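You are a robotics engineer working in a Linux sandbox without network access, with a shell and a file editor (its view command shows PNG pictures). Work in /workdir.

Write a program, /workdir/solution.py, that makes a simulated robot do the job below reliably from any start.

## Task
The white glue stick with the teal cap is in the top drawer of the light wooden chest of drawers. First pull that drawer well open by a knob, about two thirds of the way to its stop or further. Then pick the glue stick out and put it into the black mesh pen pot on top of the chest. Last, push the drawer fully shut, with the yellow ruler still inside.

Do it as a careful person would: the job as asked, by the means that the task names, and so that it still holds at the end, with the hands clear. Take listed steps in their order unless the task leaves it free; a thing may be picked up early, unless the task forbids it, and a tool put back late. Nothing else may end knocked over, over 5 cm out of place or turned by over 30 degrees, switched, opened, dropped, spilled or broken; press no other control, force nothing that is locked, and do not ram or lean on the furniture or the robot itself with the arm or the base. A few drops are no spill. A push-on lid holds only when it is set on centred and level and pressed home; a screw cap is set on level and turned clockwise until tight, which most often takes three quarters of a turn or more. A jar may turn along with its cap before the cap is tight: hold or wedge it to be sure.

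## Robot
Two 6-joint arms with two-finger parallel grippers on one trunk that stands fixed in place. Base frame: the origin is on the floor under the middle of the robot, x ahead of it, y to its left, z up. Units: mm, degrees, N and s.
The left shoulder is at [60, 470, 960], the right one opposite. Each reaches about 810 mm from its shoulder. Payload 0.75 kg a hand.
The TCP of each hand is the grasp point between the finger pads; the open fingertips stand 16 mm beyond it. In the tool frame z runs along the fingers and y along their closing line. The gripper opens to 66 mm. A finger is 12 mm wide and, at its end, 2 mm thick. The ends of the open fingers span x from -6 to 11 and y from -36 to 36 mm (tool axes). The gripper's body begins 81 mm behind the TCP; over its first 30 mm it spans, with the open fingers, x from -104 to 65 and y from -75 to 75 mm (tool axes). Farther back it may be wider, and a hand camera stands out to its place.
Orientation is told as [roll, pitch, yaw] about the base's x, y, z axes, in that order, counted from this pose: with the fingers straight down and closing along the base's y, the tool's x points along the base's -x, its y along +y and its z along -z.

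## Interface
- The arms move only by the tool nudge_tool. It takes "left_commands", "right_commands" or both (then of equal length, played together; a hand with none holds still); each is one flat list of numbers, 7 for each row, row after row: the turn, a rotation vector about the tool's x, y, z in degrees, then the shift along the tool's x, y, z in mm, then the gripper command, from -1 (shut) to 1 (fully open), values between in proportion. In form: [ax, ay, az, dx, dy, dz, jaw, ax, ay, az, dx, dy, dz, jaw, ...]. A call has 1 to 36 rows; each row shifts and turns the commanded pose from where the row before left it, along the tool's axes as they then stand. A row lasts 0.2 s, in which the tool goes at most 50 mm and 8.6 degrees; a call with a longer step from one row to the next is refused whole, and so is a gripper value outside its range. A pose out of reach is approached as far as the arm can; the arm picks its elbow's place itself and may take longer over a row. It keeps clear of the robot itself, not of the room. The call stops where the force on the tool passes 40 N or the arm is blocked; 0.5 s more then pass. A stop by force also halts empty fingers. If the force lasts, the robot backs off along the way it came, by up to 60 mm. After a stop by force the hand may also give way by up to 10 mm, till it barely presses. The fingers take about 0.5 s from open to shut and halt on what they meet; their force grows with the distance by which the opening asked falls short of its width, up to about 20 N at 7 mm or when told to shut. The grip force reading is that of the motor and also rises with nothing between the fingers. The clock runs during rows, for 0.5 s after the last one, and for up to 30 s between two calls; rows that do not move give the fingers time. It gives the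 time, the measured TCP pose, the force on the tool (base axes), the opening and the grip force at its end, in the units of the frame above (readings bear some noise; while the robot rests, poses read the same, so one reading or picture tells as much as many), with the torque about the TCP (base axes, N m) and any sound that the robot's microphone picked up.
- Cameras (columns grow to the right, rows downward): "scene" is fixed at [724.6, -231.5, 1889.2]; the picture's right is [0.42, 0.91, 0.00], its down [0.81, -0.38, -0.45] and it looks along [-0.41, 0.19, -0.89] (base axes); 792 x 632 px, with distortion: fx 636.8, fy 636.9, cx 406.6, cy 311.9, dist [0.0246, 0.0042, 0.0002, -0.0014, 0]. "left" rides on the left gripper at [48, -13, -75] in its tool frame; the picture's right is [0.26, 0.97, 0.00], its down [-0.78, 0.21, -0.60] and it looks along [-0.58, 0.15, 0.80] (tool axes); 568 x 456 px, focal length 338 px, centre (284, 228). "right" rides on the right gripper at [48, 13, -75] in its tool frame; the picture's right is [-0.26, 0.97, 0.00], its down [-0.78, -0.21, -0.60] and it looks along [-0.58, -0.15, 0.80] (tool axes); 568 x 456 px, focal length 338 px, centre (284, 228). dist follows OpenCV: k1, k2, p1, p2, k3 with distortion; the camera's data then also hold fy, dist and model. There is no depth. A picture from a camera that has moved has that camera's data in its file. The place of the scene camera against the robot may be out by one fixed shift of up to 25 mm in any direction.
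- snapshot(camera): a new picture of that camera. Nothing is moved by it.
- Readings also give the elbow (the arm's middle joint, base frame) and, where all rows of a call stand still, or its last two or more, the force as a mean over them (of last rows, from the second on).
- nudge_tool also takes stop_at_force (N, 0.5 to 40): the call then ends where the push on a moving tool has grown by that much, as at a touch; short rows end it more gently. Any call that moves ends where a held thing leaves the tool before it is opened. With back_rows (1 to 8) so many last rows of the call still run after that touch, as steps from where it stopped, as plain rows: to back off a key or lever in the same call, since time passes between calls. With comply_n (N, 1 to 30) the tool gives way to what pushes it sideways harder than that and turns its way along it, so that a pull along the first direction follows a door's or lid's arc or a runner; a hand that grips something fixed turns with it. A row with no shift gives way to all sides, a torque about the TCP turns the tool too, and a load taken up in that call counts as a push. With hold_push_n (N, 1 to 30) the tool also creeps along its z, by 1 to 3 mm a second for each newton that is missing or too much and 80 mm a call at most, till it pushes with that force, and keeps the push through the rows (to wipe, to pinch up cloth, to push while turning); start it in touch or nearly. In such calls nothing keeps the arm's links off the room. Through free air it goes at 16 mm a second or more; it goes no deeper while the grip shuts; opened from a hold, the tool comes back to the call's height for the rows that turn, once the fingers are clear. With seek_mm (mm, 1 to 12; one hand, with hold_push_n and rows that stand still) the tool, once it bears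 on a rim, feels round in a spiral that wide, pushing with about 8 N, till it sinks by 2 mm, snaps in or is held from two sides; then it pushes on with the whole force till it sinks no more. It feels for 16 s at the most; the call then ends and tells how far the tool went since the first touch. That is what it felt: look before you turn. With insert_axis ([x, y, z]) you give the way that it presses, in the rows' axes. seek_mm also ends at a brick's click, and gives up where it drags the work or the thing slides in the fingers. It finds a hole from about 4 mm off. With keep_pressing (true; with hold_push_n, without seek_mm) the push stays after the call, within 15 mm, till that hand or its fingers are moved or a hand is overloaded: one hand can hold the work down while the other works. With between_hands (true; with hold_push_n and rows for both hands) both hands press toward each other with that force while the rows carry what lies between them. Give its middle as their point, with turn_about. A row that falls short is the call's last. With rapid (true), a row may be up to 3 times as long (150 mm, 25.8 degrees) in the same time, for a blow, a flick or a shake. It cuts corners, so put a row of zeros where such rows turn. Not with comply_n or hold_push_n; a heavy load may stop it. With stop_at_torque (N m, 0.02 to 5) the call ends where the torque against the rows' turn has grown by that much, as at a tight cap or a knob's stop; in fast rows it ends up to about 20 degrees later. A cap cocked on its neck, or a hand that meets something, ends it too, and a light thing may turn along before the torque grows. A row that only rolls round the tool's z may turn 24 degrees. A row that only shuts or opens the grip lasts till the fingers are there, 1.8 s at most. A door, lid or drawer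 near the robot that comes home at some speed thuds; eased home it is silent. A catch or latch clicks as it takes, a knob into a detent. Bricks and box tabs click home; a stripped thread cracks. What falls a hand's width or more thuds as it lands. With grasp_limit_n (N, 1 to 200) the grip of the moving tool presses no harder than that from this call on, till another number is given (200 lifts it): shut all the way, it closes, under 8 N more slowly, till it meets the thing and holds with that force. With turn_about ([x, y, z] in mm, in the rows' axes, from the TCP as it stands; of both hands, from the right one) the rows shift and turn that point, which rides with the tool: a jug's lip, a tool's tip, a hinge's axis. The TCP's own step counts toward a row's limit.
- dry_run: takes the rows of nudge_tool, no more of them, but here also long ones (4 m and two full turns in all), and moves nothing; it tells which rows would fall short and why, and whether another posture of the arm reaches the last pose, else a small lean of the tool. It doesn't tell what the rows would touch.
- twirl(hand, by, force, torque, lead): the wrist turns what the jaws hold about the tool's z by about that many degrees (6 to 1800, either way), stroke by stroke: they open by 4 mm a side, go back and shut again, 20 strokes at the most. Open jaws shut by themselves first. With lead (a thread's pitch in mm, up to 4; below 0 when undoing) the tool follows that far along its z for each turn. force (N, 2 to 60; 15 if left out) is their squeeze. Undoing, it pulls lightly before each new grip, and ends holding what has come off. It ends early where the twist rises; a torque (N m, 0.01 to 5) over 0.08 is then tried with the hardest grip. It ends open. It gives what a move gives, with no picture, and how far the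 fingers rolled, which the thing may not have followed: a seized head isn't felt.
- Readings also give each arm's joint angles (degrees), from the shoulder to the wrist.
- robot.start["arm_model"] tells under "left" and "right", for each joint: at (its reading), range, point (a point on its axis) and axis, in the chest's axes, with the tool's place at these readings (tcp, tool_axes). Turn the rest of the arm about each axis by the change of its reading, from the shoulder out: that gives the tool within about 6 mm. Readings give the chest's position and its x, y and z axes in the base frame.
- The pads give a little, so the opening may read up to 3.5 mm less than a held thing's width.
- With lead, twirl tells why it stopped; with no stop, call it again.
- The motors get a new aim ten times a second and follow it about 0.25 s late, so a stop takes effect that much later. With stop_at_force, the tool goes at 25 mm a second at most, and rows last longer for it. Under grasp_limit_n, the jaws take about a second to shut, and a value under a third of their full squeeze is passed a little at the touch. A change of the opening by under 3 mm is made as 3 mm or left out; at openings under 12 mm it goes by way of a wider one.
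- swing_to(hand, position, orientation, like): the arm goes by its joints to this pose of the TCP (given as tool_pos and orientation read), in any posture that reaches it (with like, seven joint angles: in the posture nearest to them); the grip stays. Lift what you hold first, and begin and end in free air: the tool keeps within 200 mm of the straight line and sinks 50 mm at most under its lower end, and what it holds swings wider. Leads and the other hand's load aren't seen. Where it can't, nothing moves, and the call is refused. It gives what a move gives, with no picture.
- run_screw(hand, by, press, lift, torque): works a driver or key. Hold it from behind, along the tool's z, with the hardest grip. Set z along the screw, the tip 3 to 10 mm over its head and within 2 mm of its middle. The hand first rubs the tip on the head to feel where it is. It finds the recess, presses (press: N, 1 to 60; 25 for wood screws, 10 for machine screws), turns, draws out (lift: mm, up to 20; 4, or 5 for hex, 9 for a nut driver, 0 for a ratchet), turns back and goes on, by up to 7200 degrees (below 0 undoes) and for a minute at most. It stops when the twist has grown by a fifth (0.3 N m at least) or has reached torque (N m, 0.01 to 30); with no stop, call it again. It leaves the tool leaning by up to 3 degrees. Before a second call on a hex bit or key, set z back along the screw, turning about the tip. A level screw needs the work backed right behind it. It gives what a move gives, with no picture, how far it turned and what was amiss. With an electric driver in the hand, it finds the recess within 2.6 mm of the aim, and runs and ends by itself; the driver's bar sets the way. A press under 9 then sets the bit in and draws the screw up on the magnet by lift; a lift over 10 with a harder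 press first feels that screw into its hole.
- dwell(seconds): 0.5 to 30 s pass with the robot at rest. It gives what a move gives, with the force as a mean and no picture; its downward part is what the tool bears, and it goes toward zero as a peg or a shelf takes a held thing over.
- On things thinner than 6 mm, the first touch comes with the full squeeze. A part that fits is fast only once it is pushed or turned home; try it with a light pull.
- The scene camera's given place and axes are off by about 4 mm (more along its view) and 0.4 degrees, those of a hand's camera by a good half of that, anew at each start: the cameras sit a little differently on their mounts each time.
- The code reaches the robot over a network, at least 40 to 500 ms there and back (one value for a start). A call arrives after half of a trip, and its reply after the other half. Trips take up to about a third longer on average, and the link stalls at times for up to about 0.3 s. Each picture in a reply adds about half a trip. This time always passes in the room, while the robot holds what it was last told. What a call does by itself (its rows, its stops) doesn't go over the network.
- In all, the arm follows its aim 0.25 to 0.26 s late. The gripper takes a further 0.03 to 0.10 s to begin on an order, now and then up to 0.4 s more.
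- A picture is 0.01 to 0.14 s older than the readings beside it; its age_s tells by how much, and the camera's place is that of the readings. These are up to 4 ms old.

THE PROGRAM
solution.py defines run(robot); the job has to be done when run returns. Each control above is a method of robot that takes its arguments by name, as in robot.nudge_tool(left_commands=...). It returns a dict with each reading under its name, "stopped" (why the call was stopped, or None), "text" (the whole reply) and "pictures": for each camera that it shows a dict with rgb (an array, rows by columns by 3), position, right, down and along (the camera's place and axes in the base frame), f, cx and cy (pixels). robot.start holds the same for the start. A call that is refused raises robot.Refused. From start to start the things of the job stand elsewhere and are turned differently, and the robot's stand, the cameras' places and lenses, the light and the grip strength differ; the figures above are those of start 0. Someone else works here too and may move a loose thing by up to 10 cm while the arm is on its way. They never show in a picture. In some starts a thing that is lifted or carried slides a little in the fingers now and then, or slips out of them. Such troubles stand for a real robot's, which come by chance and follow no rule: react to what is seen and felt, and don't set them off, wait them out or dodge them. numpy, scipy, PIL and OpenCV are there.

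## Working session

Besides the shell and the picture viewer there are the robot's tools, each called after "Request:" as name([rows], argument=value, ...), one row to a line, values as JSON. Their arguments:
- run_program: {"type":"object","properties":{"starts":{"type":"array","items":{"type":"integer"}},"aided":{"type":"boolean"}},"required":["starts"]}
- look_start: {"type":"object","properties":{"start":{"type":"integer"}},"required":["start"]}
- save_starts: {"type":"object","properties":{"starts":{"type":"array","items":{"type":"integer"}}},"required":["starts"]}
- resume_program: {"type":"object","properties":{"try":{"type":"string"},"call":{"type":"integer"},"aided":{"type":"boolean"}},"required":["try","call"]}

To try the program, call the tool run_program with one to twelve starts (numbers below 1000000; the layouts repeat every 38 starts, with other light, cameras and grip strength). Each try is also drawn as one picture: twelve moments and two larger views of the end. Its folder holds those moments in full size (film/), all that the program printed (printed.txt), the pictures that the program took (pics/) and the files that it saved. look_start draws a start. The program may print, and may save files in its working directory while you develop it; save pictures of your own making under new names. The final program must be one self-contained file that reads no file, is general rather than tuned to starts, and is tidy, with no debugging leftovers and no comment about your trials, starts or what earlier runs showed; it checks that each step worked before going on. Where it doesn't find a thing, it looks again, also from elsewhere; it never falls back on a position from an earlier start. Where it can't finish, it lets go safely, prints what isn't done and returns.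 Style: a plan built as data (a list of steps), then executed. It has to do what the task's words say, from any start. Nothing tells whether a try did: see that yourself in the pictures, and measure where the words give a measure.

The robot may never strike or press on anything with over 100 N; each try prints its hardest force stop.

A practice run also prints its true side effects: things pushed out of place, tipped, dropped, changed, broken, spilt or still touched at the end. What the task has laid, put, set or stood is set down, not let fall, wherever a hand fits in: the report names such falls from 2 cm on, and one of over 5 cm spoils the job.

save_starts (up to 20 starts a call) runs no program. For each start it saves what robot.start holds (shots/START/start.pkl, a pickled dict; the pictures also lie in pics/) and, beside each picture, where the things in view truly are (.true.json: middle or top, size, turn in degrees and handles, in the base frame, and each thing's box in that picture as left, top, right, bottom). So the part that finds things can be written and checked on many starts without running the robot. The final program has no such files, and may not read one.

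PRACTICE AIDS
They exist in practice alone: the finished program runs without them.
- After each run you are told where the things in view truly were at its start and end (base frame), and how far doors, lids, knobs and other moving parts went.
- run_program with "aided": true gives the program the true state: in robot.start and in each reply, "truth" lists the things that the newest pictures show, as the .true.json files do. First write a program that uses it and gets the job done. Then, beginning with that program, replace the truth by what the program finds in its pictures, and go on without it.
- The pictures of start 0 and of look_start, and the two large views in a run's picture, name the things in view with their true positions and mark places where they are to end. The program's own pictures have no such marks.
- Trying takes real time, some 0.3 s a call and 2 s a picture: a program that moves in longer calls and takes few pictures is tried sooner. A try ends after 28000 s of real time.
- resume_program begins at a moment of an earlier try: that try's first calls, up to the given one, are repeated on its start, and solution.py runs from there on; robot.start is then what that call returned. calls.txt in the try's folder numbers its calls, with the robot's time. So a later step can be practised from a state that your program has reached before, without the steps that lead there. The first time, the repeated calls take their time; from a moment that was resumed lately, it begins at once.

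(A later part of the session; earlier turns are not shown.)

```bash
cd /workdir; cat src/30_arm.py
```

```text
# ---------------------------------------------------------------- the arms

class Linkage:
    """The geometry of one arm in the base frame. A pose is a place and the tool's axes."""

    UPPER, FORE, HAND, BEND = 305.9, 300.0, 199.7, 11.31
    LOW, HIGH = np.array([-92, -98, 24, -168, 12, -168]), np.array([92, 66, 165, 168, 120, 168])

    def __init__(self, side):
        mirror = -1 if side == "left" else 1
        self.signs = np.array([mirror, 1, 1, mirror, 1, mirror])
        self.shoulder = np.array([60.0, -470.0 * mirror, 960.0])

    def chain(self, joints):
        """Elbow, wrist and tool axes."""
        q = np.moveaxis(joints * self.signs, -1, 0)
        waist = about(2, q[0])
        elbow = self.shoulder + self.UPPER * (waist @ about(1, q[1] + self.BEND))[..., 2]
        forearm = waist @ about(1, q[1] + q[2])
        return elbow, elbow + self.FORE * forearm[..., 2], forearm @ about(2, q[3]) @ about(1, q[4]) @ about(2, q[5])

    def pose(self, joints):
        _, wrist, axes = self.chain(joints)
        return wrist + self.HAND * axes[..., 2], axes

    def solve(self, place, axes):
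        """The joints for a pose; one that is too far off gives a straight elbow, which has no slack."""
        def angle(a, b, opposite):
            return np.degrees(np.arccos(np.clip((a * a + b * b - opposite ** 2) / (2 * a * b), -1, 1)))

        def bearing(y, x):
            return np.degrees(np.arctan2(y, x))

        x, y, z = np.moveaxis(place - self.HAND * axes[..., 2] - self.shoulder, -1, 0)
        reach, waist = np.sqrt(x * x + y * y + z * z), bearing(y, x)
        lift = bearing(np.hypot(x, y), z) - angle(reach, self.UPPER, self.FORE) - self.BEND
        elbow = 180 - angle(self.UPPER, self.FORE, reach) + self.BEND
        wrist = np.swapaxes(about(2, waist) @ about(1, lift + elbow), -1, -2) @ axes
        return self.signs * np.stack([waist, lift, elbow, bearing(wrist[..., 1, 2], wrist[..., 0, 2]),
                                      np.degrees(np.arccos(np.clip(wrist[..., 2, 2], -1, 1))),
                                      bearing(wrist[..., 2, 1], -wrist[..., 2, 0])], -1)

    def slack(self, joints):
        """Degrees that are left to the nearest end of a joint's useful range."""
        return np.minimum(joints - self.LOW, self.HIGH - joints).min(-1)

    def between(self, start, end, pace):
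        """Joints from start to end, without the first, with the tool going at most pace mm a step."""
        place, axes = self.pose(np.linspace(start, end, 11))
        shift = np.linalg.norm(np.diff(place, axis=0), axis=1).max()
        turn = max(np.linalg.norm(spin_of(np.swapaxes(axes[:-1], 1, 2) @ axes[1:]), axis=1).max(),
                   np.abs(end - start).max() / 10)
        return np.linspace(start, end, 2 + int(10 * max(shift, 5 * turn) / pace))[1:]


class Room:
    """What is known about the chest and the things; gap tells how far points are from all that."""

    ROBOT = np.array([PLATE, [(-60, 370, 835), (140, 570, 1000)], [(-60, -570, 835), (140, -370, 1000)],
                      [(-260, -600, 835), (-120, 600, 2000)]])

    def __init__(self):
        self.origin, self.axes = np.zeros(3), np.eye(3)
        self.opening, self.opening_spread, self.latched = 0.0, 1.0, True
        self.pot, self.stick, self.holder = None, None, None

    def from_base(self, points):
        return (points - self.origin) @ self.axes

    def to_base(self, points):
        return self.origin + points @ self.axes.T

    def note_opening(self, opening, spread):
        self.opening, self.opening_spread = float(np.clip(opening, 0, DRAWER_TRAVEL)), max(spread, 1.0)

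    def widest_opening(self):
        """How far the drawer can go before it meets the robot or its stop."""
        openings = np.arange(1, DRAWER_TRAVEL + 1)
        edge = line((FACE_U, -FACE_HALF, PLATE[0, 2]), (FACE_U, FACE_HALF, PLATE[0, 2]))
        gaps = box_distance(self.to_base(edge + openings[:, None, None] * OUT), PLATE).min(1)
        return float(np.cumprod(gaps > 0).sum())

    def in_pot(self, stick):
        return stick is not None and stick[0, 2] > POT_RIM - 20 and np.linalg.norm(stick[0, :2] - self.pot) < POT_RADIUS

    def has_place_for(self, stick):
        """Whether a stick can be there: in the pot, or else clear of it and of the chest."""
        points = np.linspace(*stick, 9)[1:-1]
        from_pot = segment_distance(points, *np.array([(*self.pot, TOP_Z), (*self.pot, POT_RIM)])) - POT_RADIUS
        return self.in_pot(stick) or min(from_pot.min(), box_distance(points, chest_boxes(self.opening)).min()) > 2

    def kept_clear(self, opening):
        """Boxes that the arms stay out of: other things stand on the back of the top, tall ones farthest back."""
        behind_pot = 0 if self.pot is None else self.pot[0] - POT_RADIUS - 10
        boxes = [[(TOP_BACK, -TOP_HALF - 20, TOP_Z), (min(-160, behind_pot), TOP_HALF, 1330)],
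                 [(TOP_BACK, -TOP_HALF, TOP_Z), (-100, TOP_HALF, 965)]]
        if self.stick is None and self.holder is None:
            boxes.append([(BOX_BACK, -BOX_HALF, BOX_FLOOR), (FACE_BACK + opening, BOX_HALF, BOX_RIM)])
        return np.array(boxes)

    def gap(self, points, opening, ignore):
        boxes = [*chest_boxes(opening), *self.kept_clear(opening)]
        for centre in knob_centres(opening)[2 if "knob" in ignore else 0:4]:
            boxes.append(centre + [(FACE_U, -KNOB_RADIUS, -KNOB_RADIUS), (8, KNOB_RADIUS, KNOB_RADIUS)])
        gaps = [box_distance(points, boxes), box_distance(self.to_base(points), self.ROBOT)]
        if self.pot is not None:
            in_section = points * UP + np.linalg.norm(points[..., :2] - self.pot, axis=-1, keepdims=True) * OUT
            gaps.append(box_distance(in_section, [(POT_RADIUS - 2, -10, TOP_Z), (POT_RADIUS + 6, 10, POT_RIM + 1)]))
        if self.stick is not None and "stick" not in ignore:
            gaps.append(segment_distance(points, *np.linspace(*self.stick, 17)[[1, -2]]) - STICK_RADIUS)
        return np.min(gaps, 0)


class Arm:
    """One arm. Joints are as read; poses are where the hand truly is, in the chest's frame.

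    The belief holds the errors of the six joints and of the chest's place.
    """

    SPREAD = [1.2, 0.8, 0.8, 3.0, 2.0, 3.0, 10.0, 10.0, 4.0]
    HOME = np.array([0.0, -19.3, 90.8, 0, 108.9, 0])
    # How far each joint's command runs ahead before the joint's friction gives.
    PLAY = np.array([0.15, 1.0, 0.4, 0.2, 0.25, 0.15])
    # How far a free joint may rest from its command.
    SAG = np.array([2.0, 4.5, 2.5, 3.0, 2.5, 3.0])

    def __init__(self, robot, side, room):
        self.robot, self.side, self.room, self.linkage = robot, side, room, Linkage(side)
        self.belief, self.other = Belief.around(0, self.SPREAD), None
        self.jaw, self.load, self.strain, self.troubles = 1.0, None, np.zeros(6), []
        self.read(robot.start)
        self.aim = self.joints_at_look = self.joints
        self.told_mount = Camera.of(robot.start["pictures"][side]).inside(*self.linkage.pose(self.joints))
        self.mount_change, self.mount_score = np.zeros(6), 0

    # Where the arm is.

    def read(self, reply):
        roll, pitch, yaw = reply[f"{self.side}_orientation"]
        axes = about(2, yaw) @ about(1, pitch) @ about(0, roll) @ np.diag([-1, 1, -1])
        self.joints = self.linkage.solve(np.array(reply[f"{self.side}_tool_pos"]), axes)
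        self.width, self.heard_click = reply[f"{self.side}_grip_width"], "click" in reply["text"]

    def pose(self, joints=None, errors=None):
        joints = self.joints if joints is None else joints
        errors = self.belief.mean if errors is None else errors
        place, axes = self.linkage.pose(joints + errors[:6])
        return self.room.from_base(place) + errors[6:9], self.room.axes.T @ axes

    def solve(self, place, axes):
        errors = self.belief.mean
        return self.linkage.solve(self.room.to_base(place - errors[6:]), self.room.axes @ axes) - errors[:6]

    def spheres(self, joints, width, ignore=()):
        """Centres and radii of spheres that cover the hand, its load and the arm."""
        place, axes = self.pose(joints)
        elbow, wrist, _ = self.linkage.chain(joints + self.belief.mean[:6])
        links = [wrist + share * (elbow - wrist) for share in (0.2, 0.4, 0.6, 0.8, 1)]
        links += [elbow + share * (self.linkage.shoulder - elbow) for share in (0.15, 0.3)]
        local, radii = hand_spheres(width)
        load = [] if self.load is None or "load" in ignore else list(np.linspace(*self.load, 9)[1:-1])
        local = np.vstack([local, *load])
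        centres = np.concatenate([place[..., None, :] + local @ np.swapaxes(axes, -1, -2),
                                  self.room.from_base(np.stack(links, -2)) + self.belief.mean[6:]], -2)
        return centres, np.concatenate([radii, [STICK_RADIUS] * len(load), [45.0] * len(links)])

    def gaps(self, joints, width=None, opening=None, ignore=(), other_joints=None):
        """For each posture and sphere: the gap to the room, the other arm and its own forearm."""
        centres, radii = self.spheres(joints, self.width if width is None else width, ignore)
        gaps = self.room.gap(centres, self.room.opening if opening is None else opening, ignore) - radii
        others, other_radii = self.other.spheres(self.other.joints if other_joints is None else other_joints, JAW_MAX)
        apart = cdist([others[0], *others[other_radii > 40]], centres.reshape(-1, 3)).min(0)
        gaps = np.minimum(gaps, apart.reshape(gaps.shape) - radii - 100)
        body = (radii > STICK_RADIUS) & (radii < 25)
        forearm = segment_distance(centres[..., body, :], centres[..., -7:-6, :], centres[..., -3:-2, :])
        gaps[..., body] = np.minimum(gaps[..., body], 3 * (forearm - radii[body] - 25))
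        return gaps

    def clearance(self, *posture, **surroundings):
        return self.gaps(*posture, **surroundings).min(-1)

    def ease(self, pose, width, opening=None, ignore=()):
        """For many poses: the lesser of slack and clearance, with the other arm at home; -inf if out of reach."""
        joints = self.solve(*pose)
        slack = self.linkage.slack(joints)
        ease, reached = np.full(len(slack), -np.inf), slack > 0
        if reached.any():
            ease[reached] = np.minimum(slack[reached], self.clearance(joints[reached], width, opening, ignore, self.HOME))
        # A posture near which things have gone wrong twice counts as a tight one.
        if len(self.troubles) > 1:
            ease = np.minimum(ease, 0.5 + np.sort(cdist(joints, self.troubles, "chebyshev"))[:, 1] / 4)
        return ease

    def is_home(self):
        return np.abs(self.joints - self.HOME).max() < 5

    def holds(self, radius):
        """Whether the fingers are as far apart as on a round thing of this radius."""
        return -7 < self.width - 2 * radius < 3

    def give(self, force):
        """How far the command must run ahead for a level force: the arm is stiff along its reach, soft across it."""
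        reach = unit((self.pose()[0] - self.room.from_base(self.linkage.shoulder)) * (1, 1, 0))
        return 1.6 * force - 1.4 * (force @ reach) * reach

    def faded(self, joints):
        """The belief as it holds for another posture than that of the last look."""
        fade = 0.01 + min(0.12, np.abs(joints - self.joints_at_look).max() / 500)
        return Belief(self.belief.mean, (1 - fade) * self.belief.cov + fade * np.diag(np.square(self.SPREAD)))

    def doubt(self, joints):
        """How far the hand is likely to be from where it is thought to be, in this posture."""
        steps = np.linalg.cholesky(self.faded(joints).cov).T
        moved = [self.pose(joints, self.belief.mean + step)[0] for step in steps]
        return np.linalg.norm(moved - self.pose(joints)[0], 2)

    def margin(self, joints):
        """The gap to keep in free moves to this posture."""
        return np.clip(2 * self.doubt(joints), 14, 40)

    # Seeing.

    def mount(self):
        return self.told_mount.nudged(self.mount_change)

    def calibrate_mount(self, raw):
        """The open fingers in a picture tell how the camera truly sits on the hand."""
        fingers = finger_outline()
        match = EdgeMatch(Picture(raw["rgb"]), lambda change: (self.told_mount.nudged(change), fingers),
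                          Belief.around(0, [0.2] * 3 + [2.0] * 3), 900, noise=1.5)
        if match.score > self.mount_score:
            self.mount_change, self.mount_score = match.belief.mean, match.score

    def see_load(self, raw):
        """Corrects where the stick sits between the fingers, in which it may slide and swivel."""
        view = View(self.mount(), Picture(raw["rgb"], free_of_fingers(self.mount(), self.width, None)))
        along = unit(self.load[1] - self.load[0])
        slid = [(self.load + slide * along - STICK_IN_HAND) @ about(1, swivel).T + STICK_IN_HAND
                for slide, swivel in combinations((0, 12, 24), (-25, 0, 25))]
        score, stick = sharpened(view, slid, (5, 0.7, 5), 1, 10)
        if score > GOOD_STICK_MATCH:
            self.load = stick * (1, 0, 1)

    def look(self, raw=None):
        """Corrects the belief and the drawer's opening by a picture, a new one unless it is given."""
        raw = raw or self.robot.snapshot(camera=self.side)["pictures"][self.side]
        if self.width > JAW_MAX - 2:
            self.calibrate_mount(raw)
        if self.load is not None:
            self.see_load(raw)
        match, fresh = self.match(raw, self.faded(self.joints)), self.match(raw, Belief.around(0, self.SPREAD))
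        if fresh.score > 1.5 * max(match.score, 10) + 25:
            match = fresh
        sure = match.score > GOOD_MATCH
        if sure:
            self.belief, self.joints_at_look = match.belief.first(9), self.joints
            self.room.note_opening(match.belief.mean[9], np.sqrt(match.belief.cov[9, 9]))
        return View(match.model(np.append(self.belief.mean, 0))[0], match.picture, sure)

    def match(self, raw, belief):
        """Matches the chest to one of this hand's pictures."""
        told, mount = Camera.of(raw), self.mount()
        axes = told.axes.T @ self.told_mount.axes
        joints = self.linkage.solve(told.place - axes @ self.told_mount.place, axes)
        chest = ChestOutline(mount.outside(*self.pose(joints)).place, self.room.opening)
        return EdgeMatch(Picture(raw["rgb"], free_of_fingers(mount, self.width, self.load)),
                         lambda numbers: (mount.outside(*self.pose(joints, numbers)), chest.at(numbers[9])),
                         belief.joined([self.room.opening], [self.room.opening_spread]))

    # Moving.

    def send(self, path, **options):
        """Commands these joints, a row each. Tells whether the rows ran to their end."""
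        for first in range(0, len(path), 36):
            aims = np.vstack([self.aim, path[first:first + 36]])
            places, axes = self.linkage.pose(aims)
            back = np.swapaxes(axes[:-1], 1, 2)
            rows = np.column_stack([spin_of(back @ axes[1:]), turned(back, np.diff(places, axis=0)),
                                    np.full(len(back), self.jaw)])
            reply = self.robot.nudge_tool(**{f"{self.side}_commands": rows.ravel().tolist()}, **options)
            self.read(reply)
            went = not reply["stopped"] and "out of reach" not in reply["text"]
            self.aim, self.strain = (aims[-1], self.strains(aims, 1)[-1]) if went else (self.joints, np.zeros(6))
            if self.load is not None and (not self.holds(STICK_RADIUS) or "left the tool" in (reply["stopped"] or "")):
                self.load = None
                raise Failure("it slipped out of the fingers")
            if not went:
                return False
        return True

    def strains(self, path, gain):
        """How much of each joint's play is taken up along a path whose steps count gain times."""
        return np.array(list(itertools.accumulate(
            gain * np.diff(path, axis=0), lambda strain, step: np.clip(strain + step, -self.PLAY, self.PLAY),
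            initial=self.strain)))[1:]

    def grip(self, width):
        """Moves the fingers. On letting go the robot may shift its command, which a slight wiggle then brings out."""
        self.jaw = 2 * width / JAW_MAX - 1
        self.send(self.aim + np.outer((0, 0, 0, 0, 0.03, 0), np.eye(6)[0]))

    def relax(self):
        """Takes the command back to where the arm is, so that it presses on nothing."""
        self.send(self.linkage.between(self.aim, self.joints, 10))

    def slide(self, place, axes, pace=10, within=np.inf):
        """Goes straight to a pose, and makes up for what the joints lag till it is within so far of it.

        The joints' friction alone can stop a move, so it goes on after a stop, twice at most.
        """
        stops = 0
        for _ in range(5):
            start = self.pose()
            length = max(np.linalg.norm(place - start[0]), 5 * np.linalg.norm(spin_of(start[1].T @ axes)))
            path = np.vstack([self.joints, self.solve(*straight(start, (place, axes), 2 + int(length / pace)))])
            if (self.linkage.slack(path[1:]).min() < min(self.linkage.slack(self.joints), 0) - 4
                    or np.abs(np.diff(path, axis=0)).max() > 20):
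                raise Failure("a straight move is out of reach")
            sag = self.aim - self.joints - self.strain
            went = self.send(path[1:] + sag + self.strains(path, self.PLAY / 0.15))
            if np.linalg.norm(self.pose()[0] - place) < (within if went else min(within, 10)):
                return
            stops, pace = stops + (not went), 6
            if stops > 2:
                raise Failure("the hand met something")
        if np.linalg.norm(self.pose()[0] - place) > within + 5:
            raise Failure("the hand did not get to its goal")

    def way_out(self, joints, width, ignore=()):
        """The end of the straight move from a posture, with or without a tilt, that gets the hand clearest."""
        (place, axes), at_start = self.pose(joints), self.gaps(joints, width, ignore=ignore)
        ways = combinations((0, 1, 2), (0, 1, 2), (-1, 0, 1), (-1, 0, 1)) @ [-axes[:, 2], UP, OUT / 2, SIDEWAYS / 2]
        lengths, tilts = np.arange(6, 151, 6), np.array([0, -0.18, 0.18, -0.4, 0.4])[:, None, None]
        places, all_axes = np.broadcast_arrays(
            (place + lengths[:, None] * unit(ways[np.linalg.norm(ways, axis=1) > 0.9])[:, None])[..., None],
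            axes @ about(1, tilts * lengths))
        paths = self.solve(places[..., 0], all_axes)
        reached = self.linkage.slack(paths) > min(0, self.linkage.slack(joints) - 1)
        reached &= np.abs(np.diff(paths, axis=-2, prepend=paths[..., :1, :])).max(-1) < 7
        reached = reached.cumprod(-1) > 0
        gaps = np.full(reached.shape + at_start.shape, -100.0)
        gaps[reached] = self.gaps(paths[reached], width, ignore=ignore)
        closer = np.maximum(np.minimum(at_start, 10) - gaps, 0).max(-1)
        risk = closer ** 2 / 4 + closer * (gaps.min(-1) < 1) * 4 + np.maximum(10 - gaps.min(-1), 0) / 8
        worth = np.minimum(gaps.min(-1), 45) - risk.cumsum(-1) - lengths / 20 - 30 * np.abs(tilts)
        best = np.unravel_index(worth.argmax(), worth.shape)
        return (places[best][:, 0], all_axes[best]) if reached.any() else (place, axes)

    def withdraw(self):
        """Takes the hand out of a tight place."""
        for enough in (40, 12, 12):
            if self.clearance(self.joints) < enough:
                self.slide(*self.way_out(self.joints, self.width), within=15)

    def enter(self, pose):
        """Goes to a pose; into a tight place it follows the way out backward, looking as it goes."""
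        stations = [pose]
        while len(stations) < 4 and self.clearance(self.solve(*stations[0])) < 8:
            stations.insert(0, self.way_out(self.solve(*stations[0]), self.width))
        self.travel(self.solve(*stations[0]))
        for station in stations[1:]:
            self.look()
            self.slide(*station, pace=8, within=3)

    def route(self, goal):
        """Stations on a way to these joints that keeps clear of everything, or None."""
        margin = self.margin(goal)
        need = np.clip(self.clearance(np.array([self.joints, goal])).min() - 1, 0, margin)
        random = np.random.default_rng(0)
        vias = random.dirichlet([0.6] * 3, 150) @ [self.joints, goal, self.HOME]
        vias += random.normal((0, -8, 0, 0, 0, 0), (10, 12, 12, 10, 10, 10), vias.shape)
        vias = vias[(self.linkage.slack(vias) > 0) & (self.clearance(vias) > margin)][:60]
        stations = np.vstack([self.joints, goal, vias])
        lengths = np.linalg.norm((stations[:, None] - stations) * (1, 1, 1, 0.4, 0.4, 0.2), axis=-1) + 10
        cleared = set()
        for _ in range(300):
            before, way = dijkstra(lengths, indices=1, return_predecessors=True)[1], [0]
            while before[way[-1]] >= 0:
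                way.append(before[way[-1]])
            for leg in sorted(set(zip(way, way[1:])) - cleared):
                if self.clearance(self.linkage.between(*stations[list(leg)], 12)).min() < need:
                    lengths[leg], lengths[leg[::-1]] = 0, 0
                    break
                cleared.add(leg)
            else:
                return stations[way[1:]] if way[-1] == 1 else None
        return None

    def travel(self, goal):
        """Goes to these joints through free air; after a stop or a miss it goes on more slowly."""
        for pace in (28, 14, 9):
            if self.clearance(self.joints) < 6:
                self.withdraw()
            if (np.abs(self.aim - self.joints) > self.SAG).any():
                self.aim = self.joints + self.strain
            stations = self.route(goal)
            if stations is None:
                raise Failure("there is no free way for the arm")
            if (all(self.send(self.linkage.between(self.aim, station, pace)) for station in stations)
                    and (np.abs(self.joints - goal) < self.SAG + 1).all()):
                return
        raise Failure("the arm did not get to its goal")
```

```bash
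cd /workdir; cat src/40_job.py src/90_run.py
```

```text
# ---------------------------------------------------------------- the job

WELL_OPEN, FIRST_OPENING, SHUT = 240.0, 275.0, 3.0


class Job:
    """The steps of the task, and the checks that go with them."""

    def __init__(self, robot):
        self.robot, self.room = robot, Room()
        self.arms = [Arm(robot, side, self.room) for side in ("left", "right")]
        self.arms[0].other, self.arms[1].other = self.arms[::-1]
        self.pictures, self.scene_belief = robot.start["pictures"], None
        self.widest, self.stalls = DRAWER_TRAVEL, 0
        self.planner, self.picked_at, self.hidden_pot = None, None, None

    # Looking.

    def snapshot(self, camera):
        return self.robot.snapshot(camera=camera)["pictures"][camera]

    def scene_picture(self, raw, camera):
        """A picture of the scene camera, in which the arms are left out."""
        covered = np.zeros(raw["rgb"].shape[:2], np.uint8)
        for arm in self.arms:
            centres, radii = arm.spheres(arm.joints, arm.width)
            sizes = (radii + arm.margin(arm.joints) / 2) * raw["f"] / camera.depth(centres)
            for pixel, size in zip(camera.project(centres).astype(int).tolist(), sizes):
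                cv2.circle(covered, pixel, int(np.clip(size, 1, 500)), 1, -1)
        return Picture(raw["rgb"], 1 - covered.astype(np.float32))

    def look_over(self, raw=None):
        """A view from the scene camera; it also corrects the drawer's opening."""
        raw, room = raw or self.snapshot("scene"), self.room
        told = Camera.of(raw)

        def camera(numbers):
            return told.nudged(numbers).inside(*chest_frame(numbers[6:]))

        expected = camera(self.scene_belief.mean)
        chest = ChestOutline(expected.place, room.opening)
        match = EdgeMatch(self.scene_picture(raw, expected), lambda numbers: (camera(numbers), chest.at(numbers[9])),
                          self.scene_belief.joined([room.opening], [room.opening_spread + 2]), 900)
        if match.score < GOOD_MATCH:
            return View(expected, match.picture)
        room.note_opening(match.belief.mean[9], np.sqrt(match.belief.cov[9, 9]) + 1)
        return View(camera(match.belief.mean), match.picture)

    def view_of(self, arm, target, distance, slope=50):
        """A view of a point by a hand's camera, from about this far and this steeply, or None."""
        heading, tilt, roll = combinations(range(0, 360, 15), range(-30, 76, 15), range(-60, 61, 30)).T
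        axes = about(2, heading) @ about(1, -tilt) @ about(2, roll) @ np.diag([-1, 1, -1])
        mount = arm.mount()
        eye = target - distance * axes @ unit(mount.axes[2] - 0.25 * mount.axes[1])
        pose = eye - axes @ mount.place, axes
        joints = arm.solve(*pose)
        fit = (arm.ease(pose, arm.width) > 5) & ~hidden(np.tile(target, (len(eye), 1)), eye, chest_boxes(self.room.opening))
        if fit.any():
            fit[fit] = arm.clearance(joints[fit], other_joints=arm.HOME) > arm.margin(arm.joints) + 10
        if not fit.any():
            return None
        cost = np.linalg.norm((joints - arm.joints) * (1, 1, 1, 0.5, 0.5, 0.5), axis=1) + 3 * np.abs(
            np.degrees(np.arcsin(unit(eye - target)[:, 2])) - slope)
        self.park(arm.other)
        arm.travel(joints[np.where(fit, cost, np.inf).argmin()])
        return arm.look()

    def close_views(self, targets):
        """Views of targets, each with a distance and a slope, by the nearer hand that gets there."""
        for target, distance, slope in targets:
            shoulders = self.room.from_base(np.array([arm.linkage.shoulder for arm in self.arms]))
            for nearest in np.argsort(np.linalg.norm(shoulders - target, axis=1)):
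                if view := self.view_of(self.arms[nearest], np.array(target, float), distance, slope):
                    yield view
                    break

    def views_around(self, targets):
        """Views of more and more places: from the scene camera, then from the hands."""
        yield self.look_over()
        if any([self.park(arm) for arm in self.arms]):
            yield self.look_over()
        yield from self.close_views(targets)

    def see_pot(self, view):
        """Notes where a view shows the pot, and tells whether it does."""
        spot = find_pot(view, self.room.pot) if view and view.sure else None
        if spot is not None:
            self.room.pot = spot
        return spot is not None

    def see_stick(self, view):
        """Notes where a view shows the stick, and tells whether it does."""
        room = self.room
        guesses = [(quality + 0.1 * is_standing(stick), stick) for quality, stick in stick_guesses(view, room.opening)
                   if room.has_place_for(stick) and (in_drawer(stick) or self.picked_at is not None)]
        quality, stick = max(guesses, key=lambda guess: guess[0], default=(0, None))
        if quality > 0.6:
            room.stick = sharpened(view, [stick], (5, 5, 4), 2, 4, chest_boxes(room.opening))[1]
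        return quality > 0.6

    # Finding things.

    def find_chest(self):
        """Places the chest by the scene picture; the hands' pictures decide between the likely places."""
        pictures, room = self.pictures, self.room
        told = Camera.of(pictures["scene"])
        room.origin, room.axes = np.zeros(3), np.eye(3)
        picture, plate = self.scene_picture(pictures["scene"], told), plate_outline(told.place)
        mounted = EdgeMatch(picture, lambda change: (told.nudged(change), plate), Belief.around(0, [0.3] * 3 + [11] * 3))

        def match_near(place):
            shut = ChestOutline(told.inside(*chest_frame(place)).place, 0).at(0)
            return EdgeMatch(picture, lambda x: (told.nudged(x).inside(*chest_frame(x[6:])), shut),
                             mounted.belief.joined(place, [15, 15, 2]))

        for arm in self.arms:
            arm.calibrate_mount(pictures[arm.side])
        rough = [match_near(guess) for guess in chest_guesses(told.nudged(mounted.belief.mean), picture)]
        ranked = []
        for match in sorted(rough, key=lambda match: -match.score):
            place = match.belief.mean[6:]
            if len(ranked) < 4 and all((np.abs(place - other.mean[6:]) > (30, 30, 3)).any() for _, other in ranked):
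                match = match_near(place)
                room.origin, room.axes = chest_frame(match.belief.mean[6:])
                seen = [arm.match(pictures[arm.side], arm.belief).score for arm in self.arms]
                ranked.append((match.score + np.maximum(seen, 0).sum(), match.belief))
        score, belief = max(ranked, key=lambda entry: entry[0])
        if score < 4 * GOOD_MATCH:
            for arm in self.arms:
                arm.send(arm.linkage.between(arm.aim, arm.aim - (0, 4, 0, 0, 4, 0), 15))
            self.pictures = {camera: self.snapshot(camera) for camera in pictures}
            raise Failure("the pictures do not show it")
        room.origin, room.axes = chest_frame(belief.mean[6:])
        self.scene_belief, self.widest = belief, room.widest_opening()
        for arm in self.arms:
            arm.look(pictures[arm.side])

    def find_pot(self):
        if not any(map(self.see_pot, self.views_around([((-100, v, TOP_Z), 420, 60) for v in (-250, 0, 250)]))):
            raise Failure("the pictures do not show it")

    def find_stick(self):
        self.room.stick = None
        front = self.room.opening + FACE_BACK
        places = [(u, v, 800, slope) for u, slope in ((front / 2, 65), (-80, 25)) for v in (-200, 200)]
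        if self.picked_at is not None:
            places += [(*self.room.pot, TOP_Z, 65)]
        if not any(map(self.see_stick, self.views_around([(place[:3], 380, place[3]) for place in places]))):
            if self.room.opening < self.widest - 25:
                self.pull_to(self.widest - 12)
            raise Failure("the pictures do not show it")

    # The drawer.

    def park(self, arm):
        """Takes an arm home; tells whether it had to move."""
        if away := not arm.is_home():
            arm.travel(arm.HOME)
        return away

    def grip_knob(self, arm, knob, axes):
        def hold(back):
            return backed(knob_pose(knob, self.room.opening, axes), back)

        self.park(arm.other)
        arm.grip(JAW_MAX)
        if arm.doubt(arm.solve(*hold(STAND_OFF))) > 14:
            self.view_of(arm, knob_centres(self.room.opening)[knob], 300)
        arm.travel(arm.solve(*hold(STAND_OFF)))
        for back, within in ((35, 3), (0, 1.5)):
            if not arm.look().sure and back:
                raise Failure("the hand's camera does not show the chest")
            arm.slide(*hold(back), pace=8, within=within)
        arm.grip(0)
        if not arm.holds(KNOB_RADIUS):
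            raise Failure("the fingers missed the knob")

    def drag(self, arm, goal, overrun):
        """Moves the held drawer to an opening and slowly on by overrun. Tells whether it met a stop there."""
        room, way = self.room, np.sign(goal - self.room.opening)
        (track, axes), gliding, lag_in_glide, halts = arm.pose(arm.aim), False, ARM_GIVE + 10, 0
        room.opening_spread = np.hypot(room.opening_spread, 0.04 * (goal - room.opening) + 3 * way)
        while (left := way * (goal - room.opening)) > 4 - overrun and halts < 3:
            hand, step = arm.pose()[0], np.clip(left - 22, 8, 50)
            along = arm.pose(arm.aim)[0][0] + way * np.linspace(0, step, 3 + int(step / (7 if step > 15 else 3)))[1:]
            lead = way * arm.give(DRAWER_FORCE * OUT)
            path = arm.solve(np.column_stack([along, track[1] + lead[1] * np.minimum((along - hand[0]) / lead[0], 1),
                                              np.full(len(along), track[2])]), axes)
            if arm.linkage.slack(path).min() < -6:
                return False
            went = arm.send(path, **({"stop_at_force": 15} if gliding and overrun and left < 25 else {}))
            moved, lag = way * (arm.pose()[0][0] - hand[0]), way * (arm.pose(arm.aim)[0][0] - arm.pose()[0][0])
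            room.opening, room.latched = room.opening + way * moved, way < 0 and (room.latched or arm.heard_click)
            gliding, halts = went and moved > 0.6 * step, halts + (not went)
            lag_in_glide = lag if gliding else lag_in_glide
            if not arm.holds(KNOB_RADIUS):
                room.opening_spread = 25.0
            if not arm.holds(KNOB_RADIUS) or lag > lag_in_glide + 16 or not went and left - moved < 12:
                return left - moved < 25
        return False

    def stroke(self, goal, overrun):
        """Takes the drawer by a knob as near to an opening as one hold allows. Tells whether it met a stop there."""
        arm, knob, axes, reach = plan_stroke(self.arms, self.room.opening, goal)
        self.grip_knob(arm, knob, axes)
        stopped = self.drag(arm, reach, overrun * (reach == goal))
        arm.relax()
        arm.grip(JAW_MAX)
        arm.slide(*backed(arm.pose(), 45))
        arm.withdraw()
        if stopped and self.room.latched:
            self.room.note_opening(0, 1)
        elif not arm.look().sure:
            self.look_over()
        return stopped and reach == goal

    def pull_to(self, goal):
        """Opens the drawer so far, or till it meets the robot or its stop."""
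        self.room.stick = None
        for _ in range(3):
            if goal >= self.widest:
                if self.stroke(max(self.widest, self.room.opening + 5), overrun=35):
                    self.widest, self.stalls = self.room.opening, self.stalls + 1
                    return
            elif self.room.opening < goal - 15:
                self.stroke(goal, overrun=0)

    def open_drawer(self):
        self.pull_to(FIRST_OPENING if self.widest < WELL_OPEN + 25 else min(FIRST_OPENING, self.widest - 20))

    def is_open(self):
        """Where the robot's plate is in the drawer's way, less will do once it has stalled there."""
        return self.room.opening > WELL_OPEN - 18 * min(self.stalls, 2)

    def shut_drawer(self):
        self.stroke(0.0, overrun=20)

    def is_shut(self):
        return self.is_in_pot() and self.room.opening < SHUT

    # The glue stick.

    def free_spots(self, view):
        """Spots on the drawer's floor, clear of its walls, on which a view shows nothing."""
        opening = self.room.opening
        spots = combinations(np.arange(opening + FACE_BACK - 70, 40, -35), range(-270, 271, 45), (BOX_FLOOR,))
        return spots[bare(view, spots, chest_boxes(opening)), :2]

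    def pick(self):
        room = self.room
        for arm in self.arms:
            self.park(arm)
        self.planner = Planner(self.arms, room.pot, self.free_spots(self.look_over()))
        grasp, worth = self.planner.choose(room.stick)
        if worth < POOR and in_drawer(room.stick) and room.opening < self.widest - 12 and not self.stalls:
            opening, stick = room.opening, room.stick
            room.opening, room.stick = self.widest, stick + (self.widest - opening) * OUT
            wider = self.planner.choose(room.stick)[1]
            room.opening, room.stick = opening, stick
            if grasp is None or wider > worth + 6:
                return self.pull_to(self.widest)
        if grasp is None:
            any(self.see_stick(view) for view in self.close_views([(room.stick.mean(0), 260, 50)]))
            raise Failure("there is no room for the hand round it")
        self.take(grasp)

    def take(self, grasp):
        arm, room, planned = grasp.arm, self.room, self.room.stick

        def follow(view):
            """Tells whether the view shows the stick where it was planned for."""
            score, stick = sharpened(view, [room.stick], (4, 4, 4), 2, 4, chest_boxes(room.opening))
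            seen = self.see_stick(view)
            if np.abs(room.stick - planned).max() > 20:
                raise Failure("it is no longer where it was")
            if score > GOOD_STICK_MATCH and not seen:
                room.stick = stick
            return seen or score > GOOD_STICK_MATCH

        arm.grip(JAW_MAX)
        if view := self.view_of(arm, np.linspace(*planned, 6)[1], 240):
            follow(view)
        grasp = Grasp(room.stick, arm, grasp.width, grasp.depth, grasp.angle, grasp.stand_off)
        if np.isinf(grasp.worth):
            raise Failure("seen from close by, there is no room for that grasp")
        arm.grip(grasp.width)
        arm.enter(backed(grasp.pose(room.stick), grasp.stand_off))
        for back, within in ((LEAST_STAND_OFF, 3), (0, 2), (0, 2)):
            if not follow(arm.look()) and back:
                room.stick = None
                raise Failure("the hand's camera does not show it")
            place, axes = backed(grasp.pose(room.stick), back)
            if np.linalg.norm(place - arm.pose()[0]) > within:
                arm.slide(place, axes, pace=6, within=within)
        arm.grip(0)
        if not arm.holds(STICK_RADIUS):
            raise Failure("the fingers missed it")
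        self.picked_at, arm.load, room.holder, room.stick = room.stick, grasp.load, arm, None
        arm.look()
        arm.withdraw()

    def put(self):
        arm, room = self.room.holder, self.room
        view, waiting = arm.look(), arm.joints
        if not (self.see_pot(self.look_over()) or self.see_pot(view)):
            self.find_pot()
        worth, way = plan_into_pot(arm, arm.load, room.pot)
        if worth < POOR:
            relay_worth, stick = self.planner.by_relay(arm, arm.load)
            if relay_worth > worth:
                return self.set_aside(arm, stick)
        if np.isinf(worth):
            raise Failure("the pot is out of reach")
        arm.travel(arm.solve(*way(arm.load, room.pot)[0]))
        view = arm.look()
        if not (self.see_pot(self.look_over()) or self.see_pot(view)):
            # The arm may be hiding it: it counts as there once it shows at the same spot with the arm away.
            if self.hidden_pot is None or np.linalg.norm(room.pot - self.hidden_pot) > 6:
                self.hidden_pot = room.pot
                return arm.travel(waiting)
        self.set_down(arm, way(arm.load, room.pot), RELEASE_WIDTH, within=4)
        self.park(arm)
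        self.find_pot()
        self.find_stick()

    def set_aside(self, arm, stick):
        worth, way = plan_onto_floor(arm, arm.load, stick)
        if np.isinf(worth):
            raise Failure("there is no room to set it down")
        arm.enter(way(arm.load)[0])
        arm.look()
        self.set_down(arm, way(arm.load), PICK_WIDTHS[1], within=4)
        self.find_stick()

    def set_down(self, arm, way, width, within):
        """Takes the load from the first pose down to the second, opens the fingers so wide and draws back."""
        if arm.ease((np.array([pose[0] for pose in way]), np.array([pose[1] for pose in way])), width,
                    ignore=["load"]).min() < LEAST_EASE - 1:
            raise Failure("things have shifted, and the way down is no longer free")
        arm.slide(*way[0], within=6)
        arm.slide(*way[1], pace=6, within=within)
        place, axes = arm.pose()
        self.room.stick, self.room.holder, arm.load = place + arm.load @ axes.T, None, None
        arm.grip(width)
        arm.withdraw()

    def is_in_pot(self):
        return self.room.in_pot(self.room.stick)

    # Ending and mending.

    def clear_hands(self):
        for arm in self.arms:
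            self.park(arm)
        view = self.look_over()
        self.see_pot(view)
        self.see_stick(view)

    def is_done(self):
        return self.is_shut() and all(arm.is_home() for arm in self.arms)

    def recover(self):
        """Frees the hands after a step that went wrong; a stick that is still held stays held."""
        room = self.room
        try:
            for arm in self.arms if self.scene_belief else []:
                arm.troubles += [] if arm.is_home() else [arm.joints]
                if arm.load is None and arm.jaw == -1:
                    arm.relax()
                    arm.grip(min(JAW_MAX, max(RELEASE_WIDTH, arm.width + 20)))
                    room.opening_spread += 3
                arm.withdraw()
        finally:
            if room.holder and room.holder.load is None:
                room.holder = None

    def give_up(self):
        """Sets a stick that is still held down where it came from, and takes the arms home."""
        if self.room.holder:
            self.set_aside(self.room.holder, self.picked_at)
        for arm in self.arms if self.scene_belief else []:
            self.park(arm)
# ---------------------------------------------------------------- the plan

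Step = collections.namedtuple("Step", "name act is_done")
PLAN = [
    Step("find the chest of drawers", Job.find_chest, lambda job: job.scene_belief is not None),
    Step("find the pen pot", Job.find_pot, lambda job: job.room.pot is not None),
    Step("pull the drawer well open", Job.open_drawer, Job.is_open),
    Step("find the glue stick", Job.find_stick, lambda job: job.room.stick is not None),
    Step("pick the glue stick out", Job.pick, lambda job: job.room.holder is not None),
    Step("put the glue stick into the pen pot", Job.put, Job.is_in_pot),
    Step("push the drawer fully shut", Job.shut_drawer, Job.is_shut),
    Step("take the hands clear", Job.clear_hands, Job.is_done),
]
MOST_TRIES = 9


def steps_left(job):
    """The steps after the last one whose result holds; so a mishap leads back to the step that mends it."""
    return PLAN[max((k + 1 for k, step in enumerate(PLAN) if step.is_done(job)), default=0):]


def run(robot):
    job, tries = Job(robot), collections.Counter()

    def attempt(name, act):
        try:
            act(job)
        except (Failure, robot.Refused) as failure:
            print(f"{name}: {failure}")
            return False
        return True

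    while (left := steps_left(job)) and tries[left[0]] < MOST_TRIES:
        tries[left[0]] += 1
        if not attempt(left[0].name, left[0].act):
            attempt("free the hands", Job.recover)
    if left:
        attempt("let go", Job.give_up)
    print("Not done: " + "; ".join(step.name for step in left) if left else "Done.")
```

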